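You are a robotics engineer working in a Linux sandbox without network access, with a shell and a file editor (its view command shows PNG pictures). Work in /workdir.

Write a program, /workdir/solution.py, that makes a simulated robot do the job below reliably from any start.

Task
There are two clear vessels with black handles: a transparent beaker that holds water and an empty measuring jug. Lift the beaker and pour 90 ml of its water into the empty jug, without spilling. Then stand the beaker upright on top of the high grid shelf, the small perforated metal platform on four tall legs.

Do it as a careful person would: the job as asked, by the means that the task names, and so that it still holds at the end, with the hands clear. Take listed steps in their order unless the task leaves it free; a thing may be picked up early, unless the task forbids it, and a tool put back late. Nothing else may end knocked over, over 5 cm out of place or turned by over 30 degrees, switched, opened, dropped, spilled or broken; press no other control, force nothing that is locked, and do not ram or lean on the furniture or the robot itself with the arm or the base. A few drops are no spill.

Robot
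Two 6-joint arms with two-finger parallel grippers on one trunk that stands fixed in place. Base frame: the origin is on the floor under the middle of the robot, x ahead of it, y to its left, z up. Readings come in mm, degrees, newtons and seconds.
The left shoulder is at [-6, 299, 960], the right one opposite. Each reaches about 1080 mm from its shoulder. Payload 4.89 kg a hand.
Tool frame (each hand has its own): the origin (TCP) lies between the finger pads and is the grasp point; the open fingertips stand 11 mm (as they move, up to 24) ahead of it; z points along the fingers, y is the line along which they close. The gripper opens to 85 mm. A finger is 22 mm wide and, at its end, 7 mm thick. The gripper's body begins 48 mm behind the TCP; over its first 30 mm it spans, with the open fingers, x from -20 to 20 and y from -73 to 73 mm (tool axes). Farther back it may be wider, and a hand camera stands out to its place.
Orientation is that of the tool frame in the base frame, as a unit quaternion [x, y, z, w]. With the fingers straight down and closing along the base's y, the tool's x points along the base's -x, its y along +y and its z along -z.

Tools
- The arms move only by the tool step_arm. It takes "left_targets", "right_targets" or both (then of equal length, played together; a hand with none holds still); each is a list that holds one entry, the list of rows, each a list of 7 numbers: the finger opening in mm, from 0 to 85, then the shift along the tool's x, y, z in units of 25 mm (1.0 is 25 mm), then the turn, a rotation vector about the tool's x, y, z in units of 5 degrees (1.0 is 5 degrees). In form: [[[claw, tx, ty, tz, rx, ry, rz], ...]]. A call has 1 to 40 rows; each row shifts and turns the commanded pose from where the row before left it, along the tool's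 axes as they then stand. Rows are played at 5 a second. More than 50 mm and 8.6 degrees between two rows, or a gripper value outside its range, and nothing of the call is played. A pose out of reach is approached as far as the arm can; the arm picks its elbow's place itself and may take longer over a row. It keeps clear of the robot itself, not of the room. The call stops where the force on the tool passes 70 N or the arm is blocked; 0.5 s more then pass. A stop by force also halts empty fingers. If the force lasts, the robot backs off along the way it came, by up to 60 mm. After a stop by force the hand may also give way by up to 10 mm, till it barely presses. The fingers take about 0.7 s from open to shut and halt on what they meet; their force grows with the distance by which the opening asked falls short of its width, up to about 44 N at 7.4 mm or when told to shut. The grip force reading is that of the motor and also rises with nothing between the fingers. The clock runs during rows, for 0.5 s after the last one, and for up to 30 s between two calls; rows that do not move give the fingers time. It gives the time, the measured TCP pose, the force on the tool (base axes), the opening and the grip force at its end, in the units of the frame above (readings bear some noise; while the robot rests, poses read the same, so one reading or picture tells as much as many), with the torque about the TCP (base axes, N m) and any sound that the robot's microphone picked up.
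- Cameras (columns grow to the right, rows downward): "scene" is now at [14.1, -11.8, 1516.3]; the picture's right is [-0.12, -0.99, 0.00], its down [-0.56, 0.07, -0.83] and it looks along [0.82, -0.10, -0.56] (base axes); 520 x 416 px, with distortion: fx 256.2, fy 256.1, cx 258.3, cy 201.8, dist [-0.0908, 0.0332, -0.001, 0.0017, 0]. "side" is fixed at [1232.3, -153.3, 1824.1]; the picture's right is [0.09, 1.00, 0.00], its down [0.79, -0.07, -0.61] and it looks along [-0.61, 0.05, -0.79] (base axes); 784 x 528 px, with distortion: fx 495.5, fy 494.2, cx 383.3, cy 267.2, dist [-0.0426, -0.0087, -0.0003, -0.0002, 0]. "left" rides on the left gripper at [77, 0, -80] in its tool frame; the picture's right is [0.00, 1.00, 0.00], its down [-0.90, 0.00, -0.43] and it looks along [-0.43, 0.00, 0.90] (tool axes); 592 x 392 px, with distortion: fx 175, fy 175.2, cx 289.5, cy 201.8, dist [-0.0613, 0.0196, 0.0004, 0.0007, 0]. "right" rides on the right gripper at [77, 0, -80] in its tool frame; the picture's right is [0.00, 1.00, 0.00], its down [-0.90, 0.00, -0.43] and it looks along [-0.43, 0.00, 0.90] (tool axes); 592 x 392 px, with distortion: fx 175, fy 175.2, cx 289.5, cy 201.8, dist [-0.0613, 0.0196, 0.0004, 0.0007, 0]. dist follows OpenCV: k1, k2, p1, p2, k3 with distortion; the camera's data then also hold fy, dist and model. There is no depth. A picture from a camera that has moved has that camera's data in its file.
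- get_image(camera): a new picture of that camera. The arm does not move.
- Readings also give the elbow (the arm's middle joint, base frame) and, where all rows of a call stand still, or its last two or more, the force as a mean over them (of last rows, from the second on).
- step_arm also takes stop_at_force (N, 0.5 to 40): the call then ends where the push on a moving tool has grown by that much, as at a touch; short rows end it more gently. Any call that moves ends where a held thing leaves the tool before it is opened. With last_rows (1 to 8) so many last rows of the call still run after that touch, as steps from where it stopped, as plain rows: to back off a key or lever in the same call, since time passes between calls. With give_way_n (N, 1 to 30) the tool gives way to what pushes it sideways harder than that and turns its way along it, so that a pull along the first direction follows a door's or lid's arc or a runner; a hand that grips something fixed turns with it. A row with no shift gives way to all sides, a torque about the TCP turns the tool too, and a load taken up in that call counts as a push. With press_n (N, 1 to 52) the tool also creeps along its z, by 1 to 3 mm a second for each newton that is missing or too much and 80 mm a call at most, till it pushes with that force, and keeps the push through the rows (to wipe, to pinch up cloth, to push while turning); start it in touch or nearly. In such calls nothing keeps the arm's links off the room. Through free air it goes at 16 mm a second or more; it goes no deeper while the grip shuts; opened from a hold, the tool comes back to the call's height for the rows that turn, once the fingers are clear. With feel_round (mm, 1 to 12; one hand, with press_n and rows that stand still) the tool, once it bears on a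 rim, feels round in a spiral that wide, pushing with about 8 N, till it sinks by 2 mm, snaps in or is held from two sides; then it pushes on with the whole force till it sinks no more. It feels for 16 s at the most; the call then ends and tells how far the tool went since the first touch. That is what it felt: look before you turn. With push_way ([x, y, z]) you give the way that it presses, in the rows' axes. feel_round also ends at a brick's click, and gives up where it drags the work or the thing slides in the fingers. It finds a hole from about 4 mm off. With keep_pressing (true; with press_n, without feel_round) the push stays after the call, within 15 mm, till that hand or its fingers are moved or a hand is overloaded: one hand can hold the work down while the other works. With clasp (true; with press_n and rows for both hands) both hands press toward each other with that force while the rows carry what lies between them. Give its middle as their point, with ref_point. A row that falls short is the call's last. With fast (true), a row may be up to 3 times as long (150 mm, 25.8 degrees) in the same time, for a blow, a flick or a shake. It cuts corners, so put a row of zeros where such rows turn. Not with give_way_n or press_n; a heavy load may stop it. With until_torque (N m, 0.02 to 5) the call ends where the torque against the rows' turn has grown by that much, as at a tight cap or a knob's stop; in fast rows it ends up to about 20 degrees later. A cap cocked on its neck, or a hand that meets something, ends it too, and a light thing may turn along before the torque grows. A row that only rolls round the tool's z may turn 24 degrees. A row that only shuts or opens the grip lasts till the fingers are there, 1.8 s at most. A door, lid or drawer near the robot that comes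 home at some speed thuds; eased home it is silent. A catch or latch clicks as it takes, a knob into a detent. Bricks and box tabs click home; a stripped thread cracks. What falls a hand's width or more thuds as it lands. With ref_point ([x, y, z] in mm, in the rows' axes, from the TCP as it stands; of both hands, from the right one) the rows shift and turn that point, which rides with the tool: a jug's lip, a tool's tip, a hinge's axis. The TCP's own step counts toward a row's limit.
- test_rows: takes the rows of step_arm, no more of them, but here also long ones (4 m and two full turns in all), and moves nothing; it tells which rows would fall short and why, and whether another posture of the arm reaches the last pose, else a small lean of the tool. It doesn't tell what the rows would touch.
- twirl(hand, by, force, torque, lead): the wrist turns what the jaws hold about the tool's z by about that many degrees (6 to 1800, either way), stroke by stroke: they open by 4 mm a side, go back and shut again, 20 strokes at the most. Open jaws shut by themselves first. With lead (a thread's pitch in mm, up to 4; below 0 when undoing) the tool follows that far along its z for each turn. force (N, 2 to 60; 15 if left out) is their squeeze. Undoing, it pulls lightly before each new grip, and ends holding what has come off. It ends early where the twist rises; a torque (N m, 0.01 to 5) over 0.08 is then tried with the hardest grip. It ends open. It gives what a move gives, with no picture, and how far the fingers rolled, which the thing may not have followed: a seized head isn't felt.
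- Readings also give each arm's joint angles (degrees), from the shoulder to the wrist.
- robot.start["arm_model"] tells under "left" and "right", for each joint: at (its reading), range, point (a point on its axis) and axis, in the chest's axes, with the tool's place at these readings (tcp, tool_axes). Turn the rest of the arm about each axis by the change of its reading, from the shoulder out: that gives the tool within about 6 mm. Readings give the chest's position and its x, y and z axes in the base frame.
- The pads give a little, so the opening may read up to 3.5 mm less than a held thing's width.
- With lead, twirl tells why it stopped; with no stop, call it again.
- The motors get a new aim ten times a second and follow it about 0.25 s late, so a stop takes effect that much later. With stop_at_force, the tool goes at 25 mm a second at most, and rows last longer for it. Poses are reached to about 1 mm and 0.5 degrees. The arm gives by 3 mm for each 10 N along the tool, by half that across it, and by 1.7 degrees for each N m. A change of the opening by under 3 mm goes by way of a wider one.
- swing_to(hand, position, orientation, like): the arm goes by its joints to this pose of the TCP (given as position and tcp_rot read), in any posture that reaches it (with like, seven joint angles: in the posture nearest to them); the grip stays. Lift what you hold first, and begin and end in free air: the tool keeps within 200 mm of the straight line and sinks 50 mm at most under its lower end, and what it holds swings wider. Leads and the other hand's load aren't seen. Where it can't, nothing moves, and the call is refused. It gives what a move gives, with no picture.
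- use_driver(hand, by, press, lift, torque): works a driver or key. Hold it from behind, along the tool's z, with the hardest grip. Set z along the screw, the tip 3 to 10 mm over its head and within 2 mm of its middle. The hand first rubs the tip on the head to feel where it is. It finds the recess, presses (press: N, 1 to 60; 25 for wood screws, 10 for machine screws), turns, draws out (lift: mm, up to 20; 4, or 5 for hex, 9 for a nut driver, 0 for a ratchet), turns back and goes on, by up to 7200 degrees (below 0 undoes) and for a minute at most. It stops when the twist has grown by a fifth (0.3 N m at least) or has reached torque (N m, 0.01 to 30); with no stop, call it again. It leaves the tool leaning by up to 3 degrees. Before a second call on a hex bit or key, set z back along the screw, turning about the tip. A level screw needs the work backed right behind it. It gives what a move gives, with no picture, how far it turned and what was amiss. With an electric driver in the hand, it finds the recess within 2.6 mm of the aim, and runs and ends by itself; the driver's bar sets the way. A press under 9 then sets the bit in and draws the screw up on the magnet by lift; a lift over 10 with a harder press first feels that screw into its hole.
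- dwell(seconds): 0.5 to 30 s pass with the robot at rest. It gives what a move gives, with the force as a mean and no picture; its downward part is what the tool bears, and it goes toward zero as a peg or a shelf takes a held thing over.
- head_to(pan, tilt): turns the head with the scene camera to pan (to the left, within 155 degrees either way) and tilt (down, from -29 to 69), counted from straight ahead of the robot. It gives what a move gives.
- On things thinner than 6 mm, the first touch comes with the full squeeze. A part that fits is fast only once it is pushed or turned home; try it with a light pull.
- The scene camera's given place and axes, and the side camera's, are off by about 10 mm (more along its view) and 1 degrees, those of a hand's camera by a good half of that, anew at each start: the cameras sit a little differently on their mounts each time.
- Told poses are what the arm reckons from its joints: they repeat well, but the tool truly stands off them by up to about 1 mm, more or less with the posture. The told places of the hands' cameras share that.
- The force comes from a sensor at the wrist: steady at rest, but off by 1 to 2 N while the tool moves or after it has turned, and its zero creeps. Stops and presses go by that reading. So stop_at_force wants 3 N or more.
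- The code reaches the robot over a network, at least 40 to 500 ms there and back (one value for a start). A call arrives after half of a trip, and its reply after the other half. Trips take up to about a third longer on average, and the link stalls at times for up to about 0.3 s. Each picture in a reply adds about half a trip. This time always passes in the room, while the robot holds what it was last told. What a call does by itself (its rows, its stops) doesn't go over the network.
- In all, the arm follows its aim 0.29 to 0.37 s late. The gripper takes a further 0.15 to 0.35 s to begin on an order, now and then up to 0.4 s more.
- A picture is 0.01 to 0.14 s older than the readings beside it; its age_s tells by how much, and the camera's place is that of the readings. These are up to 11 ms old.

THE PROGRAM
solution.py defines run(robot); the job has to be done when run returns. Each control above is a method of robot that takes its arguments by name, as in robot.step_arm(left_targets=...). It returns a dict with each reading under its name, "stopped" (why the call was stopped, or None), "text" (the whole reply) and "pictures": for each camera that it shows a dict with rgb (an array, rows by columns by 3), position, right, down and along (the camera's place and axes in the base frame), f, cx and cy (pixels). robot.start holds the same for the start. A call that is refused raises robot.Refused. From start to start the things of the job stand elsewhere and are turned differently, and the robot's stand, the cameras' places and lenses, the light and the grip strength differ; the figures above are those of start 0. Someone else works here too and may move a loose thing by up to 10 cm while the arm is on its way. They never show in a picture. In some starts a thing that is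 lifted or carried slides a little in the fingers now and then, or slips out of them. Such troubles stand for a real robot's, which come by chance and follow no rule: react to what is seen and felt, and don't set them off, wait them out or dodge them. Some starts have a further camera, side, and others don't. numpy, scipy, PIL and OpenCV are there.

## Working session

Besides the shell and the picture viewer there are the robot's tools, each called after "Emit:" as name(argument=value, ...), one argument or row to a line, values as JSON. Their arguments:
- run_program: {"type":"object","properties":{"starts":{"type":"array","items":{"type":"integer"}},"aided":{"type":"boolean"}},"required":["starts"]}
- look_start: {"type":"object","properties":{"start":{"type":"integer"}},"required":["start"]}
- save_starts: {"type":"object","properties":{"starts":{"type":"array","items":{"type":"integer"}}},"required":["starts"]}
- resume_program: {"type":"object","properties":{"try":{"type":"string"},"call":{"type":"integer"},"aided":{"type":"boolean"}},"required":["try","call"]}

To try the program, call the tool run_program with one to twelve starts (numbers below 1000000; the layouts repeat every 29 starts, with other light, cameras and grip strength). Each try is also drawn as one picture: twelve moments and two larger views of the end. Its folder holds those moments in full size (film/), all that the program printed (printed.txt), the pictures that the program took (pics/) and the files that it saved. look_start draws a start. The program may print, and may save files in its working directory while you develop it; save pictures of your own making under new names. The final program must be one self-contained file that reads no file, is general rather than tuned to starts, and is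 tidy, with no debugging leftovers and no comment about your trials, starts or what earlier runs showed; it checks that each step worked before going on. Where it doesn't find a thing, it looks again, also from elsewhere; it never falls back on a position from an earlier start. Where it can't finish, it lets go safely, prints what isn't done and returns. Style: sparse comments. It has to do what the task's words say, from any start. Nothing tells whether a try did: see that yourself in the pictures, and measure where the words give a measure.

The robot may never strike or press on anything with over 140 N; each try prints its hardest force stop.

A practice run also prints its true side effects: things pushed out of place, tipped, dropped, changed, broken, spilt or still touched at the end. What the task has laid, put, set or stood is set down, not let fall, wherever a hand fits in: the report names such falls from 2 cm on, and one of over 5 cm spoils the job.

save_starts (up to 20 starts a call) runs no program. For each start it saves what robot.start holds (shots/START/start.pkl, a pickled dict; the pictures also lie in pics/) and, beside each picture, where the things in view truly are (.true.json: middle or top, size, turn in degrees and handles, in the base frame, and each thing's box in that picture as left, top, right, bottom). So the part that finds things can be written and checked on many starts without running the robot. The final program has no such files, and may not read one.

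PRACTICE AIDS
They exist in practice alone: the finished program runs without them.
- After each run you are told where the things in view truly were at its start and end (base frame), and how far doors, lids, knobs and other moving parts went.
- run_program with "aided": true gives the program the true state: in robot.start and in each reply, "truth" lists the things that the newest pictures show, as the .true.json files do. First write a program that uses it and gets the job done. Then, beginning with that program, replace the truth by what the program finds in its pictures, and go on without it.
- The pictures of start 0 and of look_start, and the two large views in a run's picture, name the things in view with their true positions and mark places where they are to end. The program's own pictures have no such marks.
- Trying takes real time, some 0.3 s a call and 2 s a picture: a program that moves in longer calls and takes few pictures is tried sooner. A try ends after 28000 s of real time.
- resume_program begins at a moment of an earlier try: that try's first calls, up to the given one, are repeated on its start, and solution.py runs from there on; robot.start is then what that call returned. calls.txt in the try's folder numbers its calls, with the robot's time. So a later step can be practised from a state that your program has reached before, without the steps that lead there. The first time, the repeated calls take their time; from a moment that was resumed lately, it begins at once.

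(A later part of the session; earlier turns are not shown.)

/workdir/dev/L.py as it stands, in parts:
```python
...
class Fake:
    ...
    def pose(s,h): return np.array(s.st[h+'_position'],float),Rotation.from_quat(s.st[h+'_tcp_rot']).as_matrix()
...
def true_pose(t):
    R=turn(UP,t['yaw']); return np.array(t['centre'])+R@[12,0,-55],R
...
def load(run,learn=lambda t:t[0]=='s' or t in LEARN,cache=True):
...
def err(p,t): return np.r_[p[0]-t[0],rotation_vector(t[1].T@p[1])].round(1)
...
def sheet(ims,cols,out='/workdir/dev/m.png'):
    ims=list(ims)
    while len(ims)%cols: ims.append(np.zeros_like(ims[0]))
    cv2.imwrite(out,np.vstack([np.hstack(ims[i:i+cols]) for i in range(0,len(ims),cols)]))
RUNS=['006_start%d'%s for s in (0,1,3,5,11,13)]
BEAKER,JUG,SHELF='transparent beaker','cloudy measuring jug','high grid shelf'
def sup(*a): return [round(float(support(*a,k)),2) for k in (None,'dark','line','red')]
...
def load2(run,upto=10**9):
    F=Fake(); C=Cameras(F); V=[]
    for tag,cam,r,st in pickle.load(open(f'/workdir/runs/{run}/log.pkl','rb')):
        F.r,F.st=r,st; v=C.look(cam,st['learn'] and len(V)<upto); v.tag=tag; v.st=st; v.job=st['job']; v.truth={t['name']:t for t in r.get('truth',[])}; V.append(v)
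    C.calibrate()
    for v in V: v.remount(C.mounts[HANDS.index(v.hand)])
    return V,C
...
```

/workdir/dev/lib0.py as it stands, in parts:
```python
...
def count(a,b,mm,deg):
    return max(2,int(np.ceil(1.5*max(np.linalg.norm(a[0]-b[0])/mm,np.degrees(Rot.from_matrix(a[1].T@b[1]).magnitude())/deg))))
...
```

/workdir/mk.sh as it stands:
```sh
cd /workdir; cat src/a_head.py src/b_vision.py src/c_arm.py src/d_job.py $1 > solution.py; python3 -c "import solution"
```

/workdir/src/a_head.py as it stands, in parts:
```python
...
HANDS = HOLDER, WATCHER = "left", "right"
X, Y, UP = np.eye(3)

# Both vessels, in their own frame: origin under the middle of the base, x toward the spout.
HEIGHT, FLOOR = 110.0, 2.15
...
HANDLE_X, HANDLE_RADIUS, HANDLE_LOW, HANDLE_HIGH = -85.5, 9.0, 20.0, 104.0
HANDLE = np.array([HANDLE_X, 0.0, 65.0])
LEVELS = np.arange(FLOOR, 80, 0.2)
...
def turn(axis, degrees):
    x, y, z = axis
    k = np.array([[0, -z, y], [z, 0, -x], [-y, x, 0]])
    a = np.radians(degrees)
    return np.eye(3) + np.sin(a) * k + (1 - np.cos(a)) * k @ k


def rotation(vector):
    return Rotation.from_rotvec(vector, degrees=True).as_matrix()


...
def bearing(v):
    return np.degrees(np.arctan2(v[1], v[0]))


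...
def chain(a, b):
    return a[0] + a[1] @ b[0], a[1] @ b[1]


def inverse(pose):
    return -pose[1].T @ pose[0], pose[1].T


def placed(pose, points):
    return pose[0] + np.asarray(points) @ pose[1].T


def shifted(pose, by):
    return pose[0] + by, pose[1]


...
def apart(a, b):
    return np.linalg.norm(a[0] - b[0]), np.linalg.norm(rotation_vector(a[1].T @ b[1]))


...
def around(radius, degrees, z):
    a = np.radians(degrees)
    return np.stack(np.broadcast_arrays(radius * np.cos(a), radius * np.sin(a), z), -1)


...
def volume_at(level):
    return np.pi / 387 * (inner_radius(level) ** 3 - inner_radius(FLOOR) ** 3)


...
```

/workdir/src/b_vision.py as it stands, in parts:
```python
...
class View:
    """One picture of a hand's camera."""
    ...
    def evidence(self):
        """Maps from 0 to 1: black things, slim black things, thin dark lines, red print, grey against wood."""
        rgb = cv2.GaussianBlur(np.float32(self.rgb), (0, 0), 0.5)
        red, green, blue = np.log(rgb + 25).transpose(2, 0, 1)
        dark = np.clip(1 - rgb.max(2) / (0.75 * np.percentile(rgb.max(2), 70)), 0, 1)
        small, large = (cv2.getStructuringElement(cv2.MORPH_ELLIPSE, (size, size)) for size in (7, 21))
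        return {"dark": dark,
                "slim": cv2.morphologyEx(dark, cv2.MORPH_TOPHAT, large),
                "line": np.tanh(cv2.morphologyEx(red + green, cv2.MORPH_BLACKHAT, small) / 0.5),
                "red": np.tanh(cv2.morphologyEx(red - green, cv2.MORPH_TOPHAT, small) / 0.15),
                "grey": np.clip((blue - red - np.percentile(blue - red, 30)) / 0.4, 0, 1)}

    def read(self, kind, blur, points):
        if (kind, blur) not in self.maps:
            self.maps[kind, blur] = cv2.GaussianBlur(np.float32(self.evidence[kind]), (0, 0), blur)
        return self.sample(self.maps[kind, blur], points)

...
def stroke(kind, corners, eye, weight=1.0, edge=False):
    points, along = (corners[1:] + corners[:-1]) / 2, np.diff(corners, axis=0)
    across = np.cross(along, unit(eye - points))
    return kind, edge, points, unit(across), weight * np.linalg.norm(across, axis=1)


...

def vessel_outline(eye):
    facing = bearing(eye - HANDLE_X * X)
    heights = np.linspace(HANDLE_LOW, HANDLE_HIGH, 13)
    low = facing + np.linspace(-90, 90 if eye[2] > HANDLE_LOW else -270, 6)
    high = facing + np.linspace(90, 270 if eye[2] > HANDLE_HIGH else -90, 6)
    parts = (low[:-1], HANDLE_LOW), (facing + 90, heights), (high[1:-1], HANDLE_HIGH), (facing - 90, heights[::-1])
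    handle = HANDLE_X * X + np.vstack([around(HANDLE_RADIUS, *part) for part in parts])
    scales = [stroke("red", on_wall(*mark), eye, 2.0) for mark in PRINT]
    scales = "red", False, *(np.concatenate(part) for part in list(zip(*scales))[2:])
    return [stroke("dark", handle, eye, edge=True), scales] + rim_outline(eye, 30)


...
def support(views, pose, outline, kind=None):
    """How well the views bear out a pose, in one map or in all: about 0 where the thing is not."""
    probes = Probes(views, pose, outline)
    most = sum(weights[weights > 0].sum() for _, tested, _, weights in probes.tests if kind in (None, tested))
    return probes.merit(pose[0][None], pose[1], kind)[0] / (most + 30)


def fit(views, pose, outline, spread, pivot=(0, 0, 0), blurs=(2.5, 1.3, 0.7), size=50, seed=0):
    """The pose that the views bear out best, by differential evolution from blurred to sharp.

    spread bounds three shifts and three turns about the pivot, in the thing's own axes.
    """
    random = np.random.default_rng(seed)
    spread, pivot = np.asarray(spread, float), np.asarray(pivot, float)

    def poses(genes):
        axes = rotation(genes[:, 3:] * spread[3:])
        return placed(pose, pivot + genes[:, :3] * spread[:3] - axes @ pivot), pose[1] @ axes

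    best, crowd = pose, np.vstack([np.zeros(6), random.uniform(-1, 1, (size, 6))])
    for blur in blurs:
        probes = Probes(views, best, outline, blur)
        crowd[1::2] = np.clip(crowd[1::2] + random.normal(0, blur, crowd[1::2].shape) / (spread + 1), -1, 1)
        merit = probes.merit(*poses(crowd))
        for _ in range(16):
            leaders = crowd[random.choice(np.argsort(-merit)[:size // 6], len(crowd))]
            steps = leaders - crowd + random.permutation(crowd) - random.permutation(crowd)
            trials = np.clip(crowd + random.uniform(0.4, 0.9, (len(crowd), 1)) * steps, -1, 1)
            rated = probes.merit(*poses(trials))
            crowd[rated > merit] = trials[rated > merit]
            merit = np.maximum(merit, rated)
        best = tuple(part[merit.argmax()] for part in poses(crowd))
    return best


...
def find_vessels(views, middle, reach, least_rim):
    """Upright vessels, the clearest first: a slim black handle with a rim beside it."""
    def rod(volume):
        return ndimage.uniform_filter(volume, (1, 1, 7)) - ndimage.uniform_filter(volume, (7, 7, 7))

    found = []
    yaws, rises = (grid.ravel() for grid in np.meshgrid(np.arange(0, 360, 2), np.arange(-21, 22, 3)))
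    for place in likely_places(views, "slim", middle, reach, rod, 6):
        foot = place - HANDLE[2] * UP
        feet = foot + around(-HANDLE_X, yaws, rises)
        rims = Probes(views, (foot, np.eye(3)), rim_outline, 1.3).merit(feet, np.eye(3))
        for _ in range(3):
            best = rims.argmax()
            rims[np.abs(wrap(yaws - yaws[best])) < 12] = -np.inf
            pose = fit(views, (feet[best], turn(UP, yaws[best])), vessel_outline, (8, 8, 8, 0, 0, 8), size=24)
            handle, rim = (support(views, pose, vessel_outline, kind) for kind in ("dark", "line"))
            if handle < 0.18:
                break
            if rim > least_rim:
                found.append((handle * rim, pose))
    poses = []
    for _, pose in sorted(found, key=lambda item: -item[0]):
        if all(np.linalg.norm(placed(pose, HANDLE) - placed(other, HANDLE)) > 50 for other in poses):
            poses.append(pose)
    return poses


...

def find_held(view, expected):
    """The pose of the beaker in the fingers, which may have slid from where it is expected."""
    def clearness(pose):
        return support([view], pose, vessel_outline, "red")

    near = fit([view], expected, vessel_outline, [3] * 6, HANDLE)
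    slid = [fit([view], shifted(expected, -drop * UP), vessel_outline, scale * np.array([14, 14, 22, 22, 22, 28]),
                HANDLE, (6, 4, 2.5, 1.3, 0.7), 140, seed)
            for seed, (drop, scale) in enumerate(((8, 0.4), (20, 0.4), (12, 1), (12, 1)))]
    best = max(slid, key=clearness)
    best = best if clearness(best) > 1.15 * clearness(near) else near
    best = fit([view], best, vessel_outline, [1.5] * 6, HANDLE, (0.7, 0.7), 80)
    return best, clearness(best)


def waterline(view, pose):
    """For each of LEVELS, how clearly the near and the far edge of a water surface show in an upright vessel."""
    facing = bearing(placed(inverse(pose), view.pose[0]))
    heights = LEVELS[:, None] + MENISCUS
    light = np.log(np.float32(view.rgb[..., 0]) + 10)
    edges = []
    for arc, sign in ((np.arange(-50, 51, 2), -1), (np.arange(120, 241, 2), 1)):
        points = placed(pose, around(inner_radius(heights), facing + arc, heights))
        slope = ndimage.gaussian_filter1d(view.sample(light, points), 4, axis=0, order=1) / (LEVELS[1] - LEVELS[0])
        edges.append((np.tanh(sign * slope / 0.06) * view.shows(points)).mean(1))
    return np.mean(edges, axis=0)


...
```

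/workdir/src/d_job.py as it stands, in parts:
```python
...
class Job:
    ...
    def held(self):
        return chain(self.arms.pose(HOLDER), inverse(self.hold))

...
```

```bash
cd /workdir && cp -r src src_v1 && python3 - <<'E'
import re
def sub(f,a,b):
    s=open(f).read(); assert s.count(a)==1,(f,a,s.count(a)); open(f,'w').write(s.replace(a,b))
f='src/b_vision.py'
sub(f,'''def vessel_outline(eye):
    facing''','''def handle_outline(eye):
    facing''')
sub(f,'''    handle = HANDLE_X * X + np.vstack([around(HANDLE_RADIUS, *part) for part in parts])
''','''    return [stroke("dark", HANDLE_X * X + np.vstack([around(HANDLE_RADIUS, *part) for part in parts]), eye, edge=True)]


def vessel_outline(eye):
''')
sub(f,'''[stroke("dark", handle, eye, edge=True), scales] + rim''','''handle_outline(eye) + [scales] + rim''')
sub(f,'''        foot = place - HANDLE[2] * UP
''','''        foot, _ = fit(views, (place - HANDLE, np.eye(3)), handle_outline, (25, 25, 25, 0, 0, 0), size=24)
        foot = foot + HANDLE_X * X
''')
sub(f,'np.arange(-21, 22, 3)','np.arange(-12, 13, 3)')
sub(f,'''def fit(views, pose, outline, spread, pivot=(0, 0, 0), blurs''','''def fit(views, pose, outline, spread, frame=HOME, blurs''')
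sub(f,'''three turns about the pivot, in the thing's own axes.''','''three turns of a frame that is fixed to the thing.''')
sub(f,'''    spread, pivot = np.asarray(spread, float), np.asarray(pivot, float)
''','''    spread, pivot = np.asarray(spread, float), chain(pose, frame)
''')
sub(f,'''        axes = rotation(genes[:, 3:] * spread[3:])
        return placed(pose, pivot + genes[:, :3] * spread[:3] - axes @ pivot), pose[1] @ axes
''','''        axes = pivot[1] @ rotation(genes[:, 3:] * spread[3:]) @ frame[1].T
        return placed(pivot, genes[:, :3] * spread[:3]) - axes @ frame[0], axes
''')
s=open(f).read(); i=s.index('def find_held'); j=s.index('def waterline')
open(f,'w').write(s[:i]+'''def find_held(view, expected):
    """The pose of the beaker in the fingers. It may have slid along the pads and rolled between them."""
    def clearness(pose):
        return support([view], pose, vessel_outline, "red") * min(1, support([view], pose, handle_outline) / 0.25)

    grip = HANDLE, turn(UP, bearing(expected[1].T @ view.tool[1][:, 2]))
    near = fit([view], expected, vessel_outline, [3] * 6, grip)
    slid = [fit([view], chain(expected, (-drop * UP, np.eye(3))), vessel_outline,
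                np.array([14, 2, 22, 3, 22, 28]) * [scale, 1, scale, 1, scale, scale], grip, (6, 4, 2.5, 1.3, 0.7), 100, seed)
            for seed, (drop, scale) in enumerate(((5, 0.4), (20, 0.4), (12, 1), (12, 1)))]
    best = max(slid, key=clearness)
    best = best if clearness(best) > 1.15 * clearness(near) else near
    best = fit([view], best, vessel_outline, [1.5] * 6, grip, (0.7, 0.7), 80)
    return best, clearness(best)


'''+s[j:])
sub('src/a_head.py','X, Y, UP = np.eye(3)\n','X, Y, UP = np.eye(3)\nHOME = np.zeros(3), np.eye(3)\n')
E
cd dev && cat > t2.py <<'E'
from L import *
rng=np.random.default_rng(int(sys.argv[1]))
D=pickle.load(open('cache/held.pkl','rb')); bad=0; cs=[]; t0=time.time()
for run,d,p in D:
    v=View.__new__(View); v.__dict__.update(d)
    G=(HANDLE,turn(UP,bearing(p[1].T@v.tool[1][:,2])))
    k=rng.choice([0,.3,.6,1,1])
    m=(k*rng.uniform([-6,-1,-25],[6,1,0]),rotation(k*rng.uniform([-2,-2,-18],[2,18,8])))
    e=chain(chain(chain(p,G),inverse(m)),inverse(G))
    q,c=find_held(v,e); a=apart(q,p); cs.append((c,*a))
    if a[0]>3 or a[1]>1.5: bad+=1; print(run,v.tag,k,np.round(a,1),round(c,3),sup([v],q,vessel_outline),sup([v],p,vessel_outline))
    d.clear()
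cs=np.array(cs); print(len(D),bad,np.sort(cs[:,0])[:8],np.percentile(cs[:,1:],[50,90,99],axis=0),(time.time()-t0)/len(D))
E
export OMP_NUM_THREADS=1 OPENBLAS_NUM_THREADS=1; python3 t2.py 0 > o0 & python3 t2.py 1 > o1; wait; cat o0 o1
```

```text
007_start3 47_check_hold 1.0 [32.4 38.6] 0.054 [0.11, 0.31, 0.0, 0.05] [0.14, 0.34, 0.0, 0.09]
007_start13 45_check_hold 1.0 [11.2 12.3] 0.081 [0.15, 0.4, 0.0, 0.08] [0.18, 0.37, 0.0, 0.13]
006_start0 above 1.0 [34.  18.5] 0.048 [0.11, 0.26, 0.0, 0.05] [0.22, 0.26, 0.0, 0.2]
006_start1 above 1.0 [2.  1.5] 0.188 [0.21, 0.24, 0.0, 0.19] [0.24, 0.33, 0.0, 0.21]
006_start3 held 1.0 [15.   2.3] 0.037 [0.09, 0.11, 0.0, 0.08] [0.11, 0.13, 0.0, 0.1]
006_start11 t44 0.6 [21.8 20.6] 0.105 [0.17, 0.34, 0.0, 0.11] [0.18, 0.35, 0.0, 0.13]
006_start11 up0 1.0 [1.  1.6] 0.129 [0.17, 0.29, 0.0, 0.13] [0.18, 0.33, 0.0, 0.13]
006_start13 held 1.0 [23.7  7. ] 0.076 [0.13, 0.17, 0.0, 0.11] [0.19, 0.19, 0.0, 0.18]
006_start13 over 1.0 [10.3  7.7] 0.084 [0.15, 0.43, 0.0, 0.08] [0.21, 0.44, 0.0, 0.15]
006_start13 up1 1.0 [8.3 6.3] 0.085 [0.15, 0.41, 0.0, 0.08] [0.2, 0.45, 0.0, 0.14]
138 10 [0.04 0.05 0.05 0.08 0.08 0.08 0.08 0.08] [[ 0.07  0.06]
 [ 0.59  0.52]
 [29.18 19.83]] 0.7615715092506962
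006_start3 held 1.0 [19.1  3.4] 0.042 [0.1, 0.13, 0.0, 0.08] [0.11, 0.13, 0.0, 0.1]
006_start11 held 1.0 [8.6 8.1] 0.05 [0.12, 0.11, 0.0, 0.11] [0.14, 0.16, 0.0, 0.13]
006_start11 t44 1.0 [21.8 20.7] 0.105 [0.17, 0.35, 0.0, 0.1] [0.18, 0.35, 0.0, 0.13]
006_start13 up1 1.0 [9.8 7.2] 0.076 [0.14, 0.43, 0.0, 0.08] [0.2, 0.45, 0.0, 0.14]
138 4 [0.04 0.05 0.08 0.08 0.08 0.08 0.08 0.08] [[ 0.06  0.05]
 [ 0.19  0.17]
 [15.64  7.79]] 0.7688347775003185
```

```bash
cd /workdir/dev && cat > t3.py <<'E'
from L import *
D=pickle.load(open('cache/held.pkl','rb')); ims=[]
for run,d,p in D:
    if (run,d['tag']) not in (('006_start11','t44'),('007_start3','47_check_hold'),('007_start3','27_check_hold'),('006_start5','p62')): continue
    v=View.__new__(View); v.__dict__.update(d)
    rgb = cv2.GaussianBlur(np.float32(v.rgb), (0, 0), 0.5)
    red, green, blue = np.log(rgb + 25).transpose(2, 0, 1)
    small=cv2.getStructuringElement(cv2.MORPH_ELLIPSE,(7,7))
    th=cv2.morphologyEx(red - green, cv2.MORPH_TOPHAT, small); bh=cv2.morphologyEx(green, cv2.MORPH_BLACKHAT, small)
    faint=cv2.dilate(red-green,small)<0.65
    maps=[v.rgb[...,::-1]]+[np.uint8(255*np.tanh(m/.15))[...,None].repeat(3,2) for m in (th,np.minimum(th,bh),np.minimum(th,bh)*faint)]
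    ims+=[cv2.resize(np.ascontiguousarray(m[::-1,::-1][60:300,310:530]),None,fx=2,fy=2,interpolation=cv2.INTER_CUBIC) for m in maps]
sheet(ims,4)
E
python3 t3.py
```

```text
(no output)
```

View /workdir/dev/m.png

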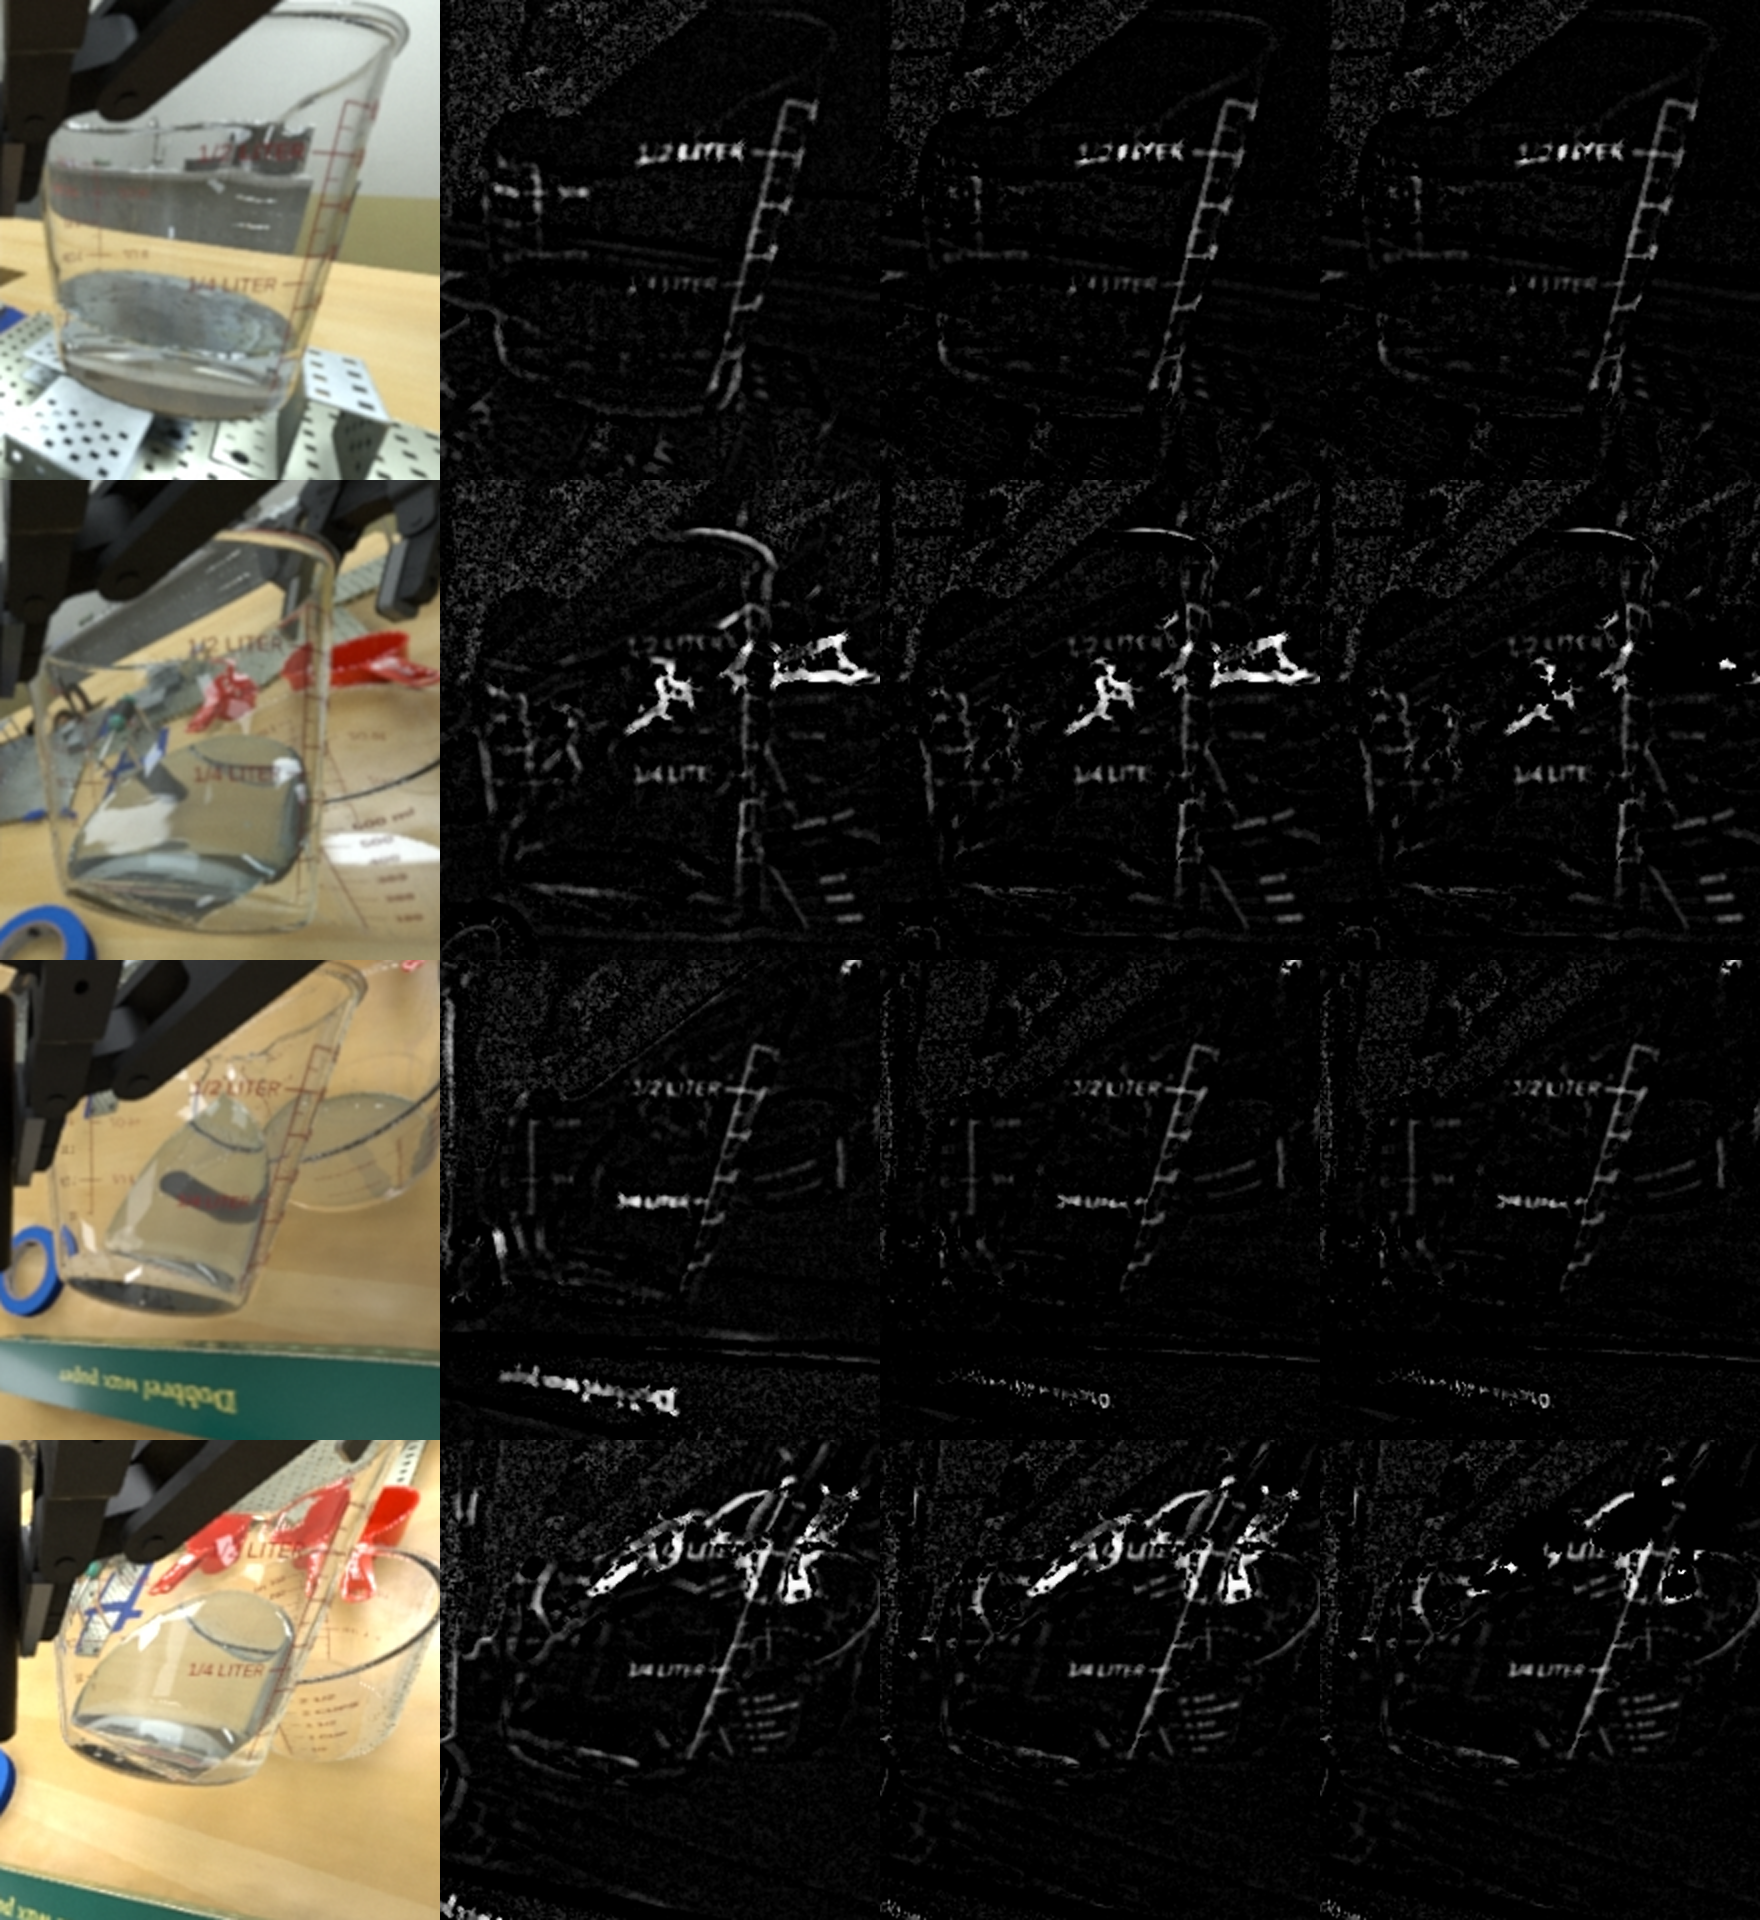

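```bash
cd /workdir/dev && cat > t2.py <<'E'
from L import *
import L
rng=np.random.default_rng(int(sys.argv[1])); mode=int(sys.argv[2])
def redmap(v):
    rgb = cv2.GaussianBlur(np.float32(v.rgb), (0, 0), 0.5)
    red, green, blue = np.log(rgb + 25).transpose(2, 0, 1)
    small=cv2.getStructuringElement(cv2.MORPH_ELLIPSE,(7,7))
    th=cv2.morphologyEx(red - green, cv2.MORPH_TOPHAT, small)
    if mode==0: return np.tanh(th/.15)
    if mode==1: return np.tanh(th/(.03+2.5*cv2.GaussianBlur(th,(0,0),5)))
    if mode==2: return np.tanh(th/(.06+40*cv2.GaussianBlur(th,(0,0),5)**2))
    if mode==3: return np.tanh(th/(.02+3*cv2.GaussianBlur(th,(0,0),3)))
def find_held(view, expected):
    def clearness(pose):
        return support([view], pose, vessel_outline, "red")+.3*support([view], pose, handle_outline)
    grip = HANDLE, turn(UP, bearing(expected[1].T @ view.tool[1][:, 2]))
    near = fit([view], expected, vessel_outline, [3] * 6, grip)
    slid = [fit([view], chain(expected, (-drop * UP, np.eye(3))), vessel_outline,
                np.array([14, 2, 22, 3, 22, 28]) * [scale, 1, scale, 1, scale, scale], grip, (6, 4, 2.5, 1.3, 0.7), 100, seed)
            for seed, (drop, scale) in enumerate(((5, 0.4), (20, 0.4), (12, 1)))]
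    h=fit([view],chain(expected, (-12 * UP, np.eye(3))),handle_outline,(14,2,22,3,25,0),grip,(6,3,1.3,.7))
    for yaw in range(-24,25,12):
        slid.append(fit([view],chain(h,(HANDLE-turn(UP,yaw)@HANDLE,turn(UP,yaw))),vessel_outline,(5,2,5,2,7,8),grip,(3,1.5,.7),60))
    best = max(slid, key=clearness)
    best = best if clearness(best) > 1.1 * clearness(near) else near
    best = fit([view], best, vessel_outline, [1.5] * 6, grip, (0.7, 0.7), 80)
    return best, support([view], best, vessel_outline, "red"),[(clearness(q),q) for q in slid+[near,best]]
D=pickle.load(open('cache/held.pkl','rb')); bad=0; cs=[]; t0=time.time(); hits=[]
for run,d,p in D:
    v=View.__new__(View); v.__dict__.update(d); v.evidence['red']=redmap(v)
    if v.tag=='held': continue
    G=(HANDLE,turn(UP,bearing(p[1].T@v.tool[1][:,2])))
    k=1
    m=(k*rng.uniform([-6,-1,-25],[6,1,0]),rotation(k*rng.uniform([-2,-2,-18],[2,18,8])))
    e=chain(chain(chain(p,G),inverse(m)),inverse(G))
    q,c,al=find_held(v,e); a=apart(q,p)
    wrong=[(s,r) for s,r in al if apart(r,p)[0]>6 or apart(r,p)[1]>4]
    hits.append([apart(r,p)[0]<3 and apart(r,p)[1]<2 for s,r in al])
    cs.append((c,max(s for s,r in wrong)/al[-1][0],max(support([v],r,vessel_outline,'red') for s,r in wrong),*a))
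    if a[0]>3 or a[1]>2: bad+=1; print(run,v.tag,k,np.round(a,1),round(c,3),sup([v],q,vessel_outline),sup([v],p,vessel_outline))
    d.clear()
cs=np.array(cs); print('mode',mode,len(D),bad,np.sort(cs[:,0])[:8],'\n',np.percentile(cs,[50,90,99,100],axis=0),(time.time()-t0)/len(D),np.mean(hits,0))
E
export OMP_NUM_THREADS=1 OPENBLAS_NUM_THREADS=1; (python3 t2.py 0 0;python3 t2.py 0 2) > o0 & (python3 t2.py 0 1; python3 t2.py 0 3) > o1; wait; cat o0 o1
```

```text
007_start3 29_check_hold 1 [26.5 15.2] 0.029 [0.1, 0.35, 0.0, 0.03] [0.15, 0.33, 0.0, 0.11]
007_start3 35_check_hold 1 [15.1 12.1] 0.056 [0.12, 0.37, 0.0, 0.06] [0.18, 0.37, 0.0, 0.14]
007_start13 47_check_hold 1 [11.5 11.9] 0.086 [0.15, 0.38, 0.0, 0.09] [0.18, 0.36, 0.0, 0.13]
006_start1 lift2 1 [1.8 3. ] 0.181 [0.18, 0.13, 0.0, 0.18] [0.25, 0.34, 0.0, 0.22]
006_start11 up0 1 [6.2 5.1] 0.066 [0.13, 0.35, 0.0, 0.07] [0.18, 0.33, 0.0, 0.13]
006_start13 over 1 [6.7 5.1] 0.086 [0.16, 0.42, 0.0, 0.09] [0.21, 0.44, 0.0, 0.15]
006_start13 p58 1 [3.3 2.4] 0.145 [0.18, 0.31, 0.0, 0.15] [0.23, 0.44, 0.0, 0.17]
006_start13 up0 1 [10.4  7.2] 0.074 [0.14, 0.43, 0.0, 0.07] [0.2, 0.44, 0.0, 0.14]
mode 0 138 8 [0.03 0.06 0.07 0.07 0.08 0.08 0.08 0.08] 
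 [[ 0.17  0.65  0.08  0.07  0.05]
 [ 0.2   0.86  0.13  0.54  0.44]
 [ 0.24  1.    0.15 13.95 12.04]
 [ 0.25  1.01  0.15 26.52 15.25]] 0.9622727356095245 [0.3  0.27 0.84 0.07 0.33 0.33 0.08 0.   0.02 0.94]
007_start3 29_check_hold 1 [1.7 2.3] 0.187 [0.19, 0.19, 0.0, 0.19] [0.24, 0.33, 0.0, 0.22]
007_start3 35_check_hold 1 [1.8 2.8] 0.204 [0.21, 0.2, 0.0, 0.2] [0.28, 0.37, 0.0, 0.25]
006_start1 lift2 1 [1.8 3. ] 0.275 [0.26, 0.13, 0.0, 0.28] [0.34, 0.34, 0.0, 0.33]
mode 2 138 3 [0.16 0.16 0.16 0.17 0.17 0.17 0.17 0.17] 
 [[0.28 0.59 0.13 0.15 0.12]
 [0.32 0.73 0.22 0.46 0.46]
 [0.34 0.84 0.24 1.73 2.62]
 [0.35 0.86 0.26 1.79 3.02]] 1.0384548107783 [0.3  0.27 0.92 0.07 0.33 0.33 0.08 0.   0.02 0.98]
007_start3 29_check_hold 1 [1.6 2.3] 0.206 [0.21, 0.19, 0.0, 0.21] [0.26, 0.33, 0.0, 0.24]
007_start3 35_check_hold 1 [1.7 2.8] 0.216 [0.22, 0.19, 0.0, 0.22] [0.29, 0.37, 0.0, 0.26]
006_start1 lift2 1 [1.7 3. ] 0.263 [0.25, 0.13, 0.0, 0.26] [0.33, 0.34, 0.0, 0.32]
mode 1 138 3 [0.17 0.18 0.18 0.18 0.18 0.18 0.19 0.19] 
 [[0.28 0.58 0.14 0.18 0.13]
 [0.32 0.72 0.22 0.46 0.4 ]
 [0.34 0.84 0.24 1.67 2.64]
 [0.34 0.86 0.26 1.71 3.03]] 0.9627423165501028 [0.3  0.27 0.92 0.07 0.32 0.33 0.08 0.   0.02 0.98]
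007_start3 29_check_hold 1 [1.6 2.3] 0.183 [0.19, 0.19, 0.0, 0.18] [0.24, 0.33, 0.0, 0.21]
007_start3 35_check_hold 1 [1.8 2.8] 0.189 [0.2, 0.2, 0.0, 0.19] [0.26, 0.37, 0.0, 0.23]
006_start1 lift2 1 [1.7 3. ] 0.213 [0.21, 0.13, 0.0, 0.21] [0.28, 0.34, 0.0, 0.26]
mode 3 138 3 [0.15 0.16 0.16 0.16 0.16 0.17 0.17 0.17] 
 [[0.24 0.59 0.11 0.18 0.13]
 [0.27 0.72 0.18 0.48 0.4 ]
 [0.28 0.84 0.21 1.73 2.65]
 [0.28 0.86 0.22 1.79 3.02]] 1.0822357941364897 [0.31 0.28 0.91 0.07 0.33 0.33 0.08 0.   0.02 0.98]
```

```bash
cd /workdir && cat > dev/ed.py <<'E'
def sub(f,a,b):
    f='/workdir/src/'+f if '/' not in f else f
    s=open(f).read(); assert s.count(a)==1,(f,a,s.count(a)); open(f,'w').write(s.replace(a,b))
def span(f,a,b,new):
    f='/workdir/src/'+f if '/' not in f else f
    s=open(f).read(); assert s.count(a)==1,(a,s.count(a)); i=s.index(a); j=s.index(b,i) if b else len(s); open(f,'w').write(s[:i]+new+s[j:])
E
cd dev && python3 - <<'E'
from ed import *
sub('b_vision.py','''        return {"dark": dark,''','''        redder = cv2.morphologyEx(red - green, cv2.MORPH_TOPHAT, small)
        return {"dark": dark,''')
sub('b_vision.py','np.tanh(cv2.morphologyEx(red - green, cv2.MORPH_TOPHAT, small) / 0.15)','np.tanh(redder / (0.03 + 2.5 * cv2.GaussianBlur(redder, (0, 0), 5)))')
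span('b_vision.py','def find_held','def waterline','''def find_held(view, expected):
    """The pose of the beaker in the fingers, or None. It may have slid along the pads and rolled between them."""
    def clearness(pose):
        return support([view], pose, vessel_outline)

    grip = HANDLE, turn(UP, bearing(expected[1].T @ view.tool[1][:, 2]))
    lower = chain(expected, (-12 * UP, np.eye(3)))
    near = fit([view], expected, vessel_outline, [3] * 6, grip)
    slid = max((fit([view], lower, vessel_outline, (14, 2, 22, 3, 24, 28), grip, (6, 4, 2.5, 1.3, 0.7), 110, seed)
                for seed in range(4)), key=clearness)
    best = slid if clearness(slid) > 1.1 * clearness(near) else near
    best = fit([view], best, vessel_outline, (3, 1.5, 3, 2, 4, 3), grip, (1.3, 0.7, 0.7), 80)
    return best if support([view], best, vessel_outline, "red") > 0.12 else None


''')
E
cat > t2.py <<'E'
from L import *
rng=np.random.default_rng(int(sys.argv[1]))
D=pickle.load(open('cache/held.pkl','rb')); bad=0; cs=[]; t0=time.time()
for run,d,p in D:
    v=View.__new__(View); v.__dict__.update(d)
    G=(HANDLE,turn(UP,bearing(p[1].T@v.tool[1][:,2])))
    k=rng.choice([0,.3,.6,1,1,1])
    m=(k*rng.uniform([-6,-1,-25],[6,1,0]),rotation(k*rng.uniform([-2,-2,-18],[2,18,8])))
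    e=chain(chain(chain(p,G),inverse(m)),inverse(G))
    q=find_held(v,e)
    if q is None: print(run,v.tag,'none'); continue
    a=apart(q,p); c=support([v],q,vessel_outline,'red'); cs.append((c,*a))
    if a[0]>3 or a[1]>1.5: bad+=1; print(run,v.tag,k,np.round(a,1),round(c,3),sup([v],q,vessel_outline),sup([v],p,vessel_outline))
    d.clear()
cs=np.array(cs); print(len(D),bad,np.sort(cs[:,0])[:8],np.percentile(cs[:,1:],[50,90,99],axis=0),(time.time()-t0)/len(D))
E
cat > t4.py <<'E'
from L import *
rng=np.random.default_rng(0)
def tr(V,n): return true_pose(next(v for v in V[::-1] if n in v.truth).truth[n])
for run in ['007_start0','007_start3','007_start13']+RUNS:
    V,C=load2(run,24) if run[2]=='7' else load(run)
    S=[v for v in V if 'survey' in v.tag or v.tag[0]=='s' and v.tag[1].isdigit()][:12]
    F=find_vessels(S,np.array([775,0,948.]),(375,700,110),0.01)
    print(run,len(S),[(min(np.linalg.norm(err(p,tr(S,n))) for n in (JUG,BEAKER)).round(1).item(),sup(S,p,vessel_outline)) for p in F])
    if run[2]!='7': continue
    Cl=[v for v in V if 'look_closely' in v.tag]
    for i in range(0,len(Cl),4):
        W=Cl[i:i+4]; t=min((tr(W,n) for n in (JUG,BEAKER)),key=lambda t:np.linalg.norm(t[0]-placed(W[-1].pose,[0,-180,190])))
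        F=find_vessels(W,t[0]+[*rng.uniform(-60,60,2),65],(200,200,90),0.1)
        print('   ',W[0].tag,[(err(p,t)[[0,1,2,5]],sup(W,p,vessel_outline),[sup([v],p,vessel_outline)[0] for v in W]) for p in F])
    W=[v for v in V if 'pour_doses' in v.tag]
    print('   watch',[sup([v],v.job['jug'],vessel_outline)[0] for v in W],[round(float(max(support(W[-1:],shifted(W[-1].job['jug'],around(r,a,0)),vessel_outline) for a in range(0,360,20))),2) for r in (3,6,10,20,40,80)])
E
export OMP_NUM_THREADS=1 OPENBLAS_NUM_THREADS=1; python3 t2.py 0 > o0 & python3 t4.py > o1; wait; cat o0 o1
```

```text
007_start3 59_check_hold 1.0 [0.6 1.7] 0.185 [0.2, 0.24, 0.0, 0.18] [0.23, 0.35, 0.0, 0.2]
006_start0 above 1.0 [1.6 2.7] 0.264 [0.25, 0.13, 0.0, 0.26] [0.33, 0.26, 0.0, 0.33]
006_start13 held 1.0 [11.   1.4] 0.175 [0.18, 0.17, 0.0, 0.18] [0.28, 0.19, 0.0, 0.29]
138 3 [0.17 0.18 0.18 0.18 0.18 0.18 0.18 0.18] [[0.18 0.13]
 [0.51 0.39]
 [1.43 1.56]] 0.9945928480314172
007_start0 12 [(1.0, [0.2, 0.51, 0.42, 0.07]), (2.7, [0.12, 0.36, 0.14, 0.08]), (252.8, [0.08, 0.25, 0.13, 0.03])]
    12_look_closely [(array([-0.4,  1.3,  1.7, -0.3]), [0.32, 0.45, 0.35, 0.28], [0.32, 0.25, 0.33, 0.39])]
    16_look_closely [(array([-1.1, -0.4,  2. , -0.5]), [0.25, 0.37, 0.39, 0.18], [0.14, 0.25, 0.3, 0.25])]
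    26_look_closely [(array([ 1.1,  1. , -1.4,  0.8]), [0.27, 0.41, 0.43, 0.19], [0.24, 0.34, 0.2, 0.27])]
    58_look_closely [(array([-2. ,  1.6,  3. , -1. ]), [0.24, 0.5, 0.41, 0.13], [0.19, 0.22, 0.28])]
   watch [0.25, 0.25, 0.25, 0.25, 0.24, 0.25, 0.24, 0.24, 0.24, 0.24] [0.17, 0.09, 0.06, 0.07, 0.06, 0.03]
007_start3 12 [(1.1, [0.18, 0.46, 0.32, 0.08]), (2.6, [0.11, 0.37, 0.12, 0.07]), (372.9, [0.08, 0.29, 0.08, 0.01])]
    12_look_closely [(array([-0.9,  0.3, -0.3, -0.2]), [0.19, 0.31, 0.33, 0.11], [0.15, 0.18, 0.13, 0.27])]
    16_look_closely [(array([-0.5,  0.6,  0.1, -0.7]), [0.22, 0.34, 0.31, 0.16], [0.19, 0.26, 0.16, 0.24])]
    20_look_closely [(array([-0.4, -0.4, -0.5, -0.5]), [0.21, 0.33, 0.29, 0.17], [0.13, 0.23, 0.24, 0.22]), (array([ 235. ,  -92.9,  -61. , -147.5]), [0.06, 0.27, 0.12, 0.0], [0.05, 0.08, 0.05, 0.06])]
    30_look_closely [(array([-0.8,  0.3,  0.2, -1.1]), [0.25, 0.34, 0.18, 0.24], [0.19, 0.17, 0.34, 0.24])]
   watch [0.27, 0.27, 0.27, 0.27, 0.26, 0.26, 0.26, 0.26, 0.26, 0.27, 0.27, 0.26, 0.26] [0.24, 0.11, 0.07, 0.03, 0.06, 0.04]
007_start13 12 [(1.0, [0.18, 0.44, 0.37, 0.07]), (2.3, [0.12, 0.37, 0.12, 0.07])]
    12_look_closely [(array([ 0. ,  0. ,  0.7, -0.5]), [0.32, 0.5, 0.38, 0.25], [0.29, 0.29, 0.32, 0.33])]
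    16_look_closely [(array([ 0. ,  0.4,  0.7, -0.6]), [0.23, 0.36, 0.31, 0.18], [0.15, 0.26, 0.24, 0.25])]
    26_look_closely [(array([ 0.2, -1.2,  1.8,  0.2]), [0.19, 0.29, 0.24, 0.15], [0.17, 0.22, 0.13, 0.2])]
    31_look_closely [(array([ 0.3, -1.2,  1.6,  0. ]), [0.19, 0.29, 0.25, 0.15], [0.17, 0.23, 0.13, 0.21])]
    36_look_closely [(array([ 0.2, -1.2,  1.5,  0.4]), [0.21, 0.27, 0.29, 0.17], [0.17, 0.25, 0.19, 0.2])]
    64_look_closely [(array([ 0.9, -0.2,  0.8, -0.3]), [0.24, 0.47, 0.38, 0.15], [0.2, 0.19, 0.24, 0.28])]
   watch [0.12, 0.12, 0.12, 0.12, 0.12, 0.12, 0.13, 0.12] [0.19, 0.14, 0.11, 0.07, 0.04, 0.03]
006_start0 12 [(1.0, [0.21, 0.49, 0.44, 0.09]), (1.9, [0.14, 0.38, 0.15, 0.1]), (252.3, [0.06, 0.27, 0.1, 0.01])]
006_start1 12 [(1.4, [0.21, 0.48, 0.45, 0.08]), (4.1, [0.15, 0.37, 0.09, 0.11]), (255.3, [0.07, 0.24, 0.1, 0.02])]
006_start3 12 [(2.1, [0.17, 0.42, 0.33, 0.08]), (2.5, [0.13, 0.39, 0.12, 0.08]), (372.9, [0.05, 0.2, 0.09, 0.0])]
006_start5 12 [(1.5, [0.17, 0.38, 0.33, 0.08]), (1.3, [0.14, 0.37, 0.14, 0.1]), (252.0, [0.07, 0.24, 0.12, 0.02])]
006_start11 12 [(1.8, [0.21, 0.45, 0.39, 0.12]), (1.2, [0.13, 0.34, 0.11, 0.09]), (249.6, [0.07, 0.23, 0.13, 0.01])]
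006_start13 12 [(1.2, [0.19, 0.45, 0.38, 0.08]), (1.0, [0.14, 0.41, 0.14, 0.08])]
```

```bash
cd /workdir/dev && cat > t4.py <<'E'
from L import *
for run in ['007_start0','007_start3','007_start13']:
  for upto in (24,999):
    V,C=load2(run,upto)
    i=[k for k,v in enumerate(V) if 'set_up' in v.tag][-1]
    W=[v for v in V if 'pour_doses' in v.tag][-4:]
    p=fit(V[i-4:i],W[0].job['jug'],vessel_outline,(6,6,6,0,0,3))
    for name,vs in (('all',V[i-4:i+1]),('x4',V[i-4:i]+V[i:i+1]*4),('one',V[i:i+1])):
        q=fit(vs,p,vessel_outline,(3,3,3,0,0,2),blurs=(.7,.7))
        print(run,upto,name,err(q,p),sup(V[i:i+1],q,vessel_outline),[(round(float(l.max()),2),round(float(volume_at(LEVELS[l.argmax()])),1)) for l in (waterline(v,q) for v in W)])
E
python3 t4.py
```

```text
007_start0 24 all [ 0.1  0.1 -0.   0.   0.   0.1] [0.26, 0.45, 0.13, 0.2] [(0.83, 72.3), (0.81, 87.0), (0.82, 87.0), (0.81, 93.9)]
007_start0 24 x4 [ 0.1  0.2 -0.1  0.   0.   0.2] [0.26, 0.45, 0.13, 0.2] [(0.83, 72.3), (0.81, 87.0), (0.82, 87.0), (0.81, 93.9)]
007_start0 24 one [ 0.7  1.1 -0.5  0.   0.   0.8] [0.27, 0.47, 0.12, 0.2] [(0.81, 71.2), (0.79, 85.9), (0.8, 85.9), (0.79, 92.8)]
007_start0 999 all [0.  0.1 0.  0.  0.  0.1] [0.26, 0.44, 0.12, 0.2] [(0.83, 72.3), (0.81, 87.0), (0.82, 87.0), (0.81, 93.9)]
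007_start0 999 x4 [ 0.1  0.3 -0.   0.   0.   0.3] [0.26, 0.45, 0.12, 0.2] [(0.83, 72.3), (0.81, 87.0), (0.82, 87.0), (0.81, 92.8)]
007_start0 999 one [ 0.6  1.2 -0.3  0.   0.   0.8] [0.27, 0.47, 0.12, 0.2] [(0.81, 70.1), (0.79, 84.8), (0.8, 85.9), (0.79, 91.6)]
007_start3 24 all [ 0.  -0.1  0.2  0.   0.   0.2] [0.28, 0.24, -0.01, 0.29] [(0.68, 37.0), (0.72, 80.2), (0.72, 80.2), (0.73, 88.2)]
007_start3 24 x4 [-0.1 -0.2  0.4  0.   0.   0.3] [0.28, 0.24, -0.02, 0.29] [(0.69, 35.9), (0.72, 79.1), (0.72, 79.1), (0.73, 87.0)]
007_start3 24 one [-0.1 -0.3  0.7  0.   0.   0.5] [0.28, 0.25, -0.01, 0.29] [(0.69, 34.9), (0.72, 77.9), (0.72, 77.9), (0.73, 85.9)]
007_start3 999 all [-0.  -0.2  0.2  0.   0.   0.2] [0.27, 0.24, -0.02, 0.29] [(0.69, 37.0), (0.73, 80.2), (0.73, 80.2), (0.74, 87.0)]
007_start3 999 x4 [-0.1 -0.3  0.4  0.   0.   0.4] [0.28, 0.25, -0.02, 0.29] [(0.69, 35.9), (0.73, 79.1), (0.73, 79.1), (0.74, 87.0)]
007_start3 999 one [-0.1 -0.4  0.7  0.   0.   0.4] [0.28, 0.25, -0.02, 0.29] [(0.69, 34.9), (0.73, 77.9), (0.73, 77.9), (0.74, 85.9)]
007_start13 24 all [-0.2 -0.3  0.3  0.   0.  -0.2] [0.2, 0.19, 0.09, 0.2] [(0.41, 456.4), (0.78, 47.9), (0.81, 72.3), (0.74, 87.0)]
007_start13 24 x4 [-0.2 -0.3  0.6  0.   0.  -0.3] [0.21, 0.2, 0.1, 0.2] [(0.41, 454.8), (0.78, 46.8), (0.81, 71.2), (0.74, 87.0)]
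007_start13 24 one [ 0.1  0.1  0.5  0.   0.  -0.5] [0.21, 0.21, 0.11, 0.2] [(0.41, 453.3), (0.77, 45.7), (0.8, 70.1), (0.73, 84.8)]
007_start13 999 all [-0.  -0.   0.2  0.   0.  -0.4] [0.2, 0.2, 0.09, 0.2] [(0.41, 458.0), (0.77, 49.0), (0.8, 73.4), (0.74, 88.2)]
007_start13 999 x4 [-0.1 -0.1  0.4  0.   0.  -0.4] [0.21, 0.2, 0.1, 0.2] [(0.41, 456.4), (0.77, 47.9), (0.81, 72.3), (0.74, 87.0)]
007_start13 999 one [ 0.2  0.2  0.4  0.   0.  -0.6] [0.21, 0.21, 0.11, 0.2] [(0.41, 454.8), (0.76, 45.7), (0.79, 70.1), (0.73, 85.9)]
```

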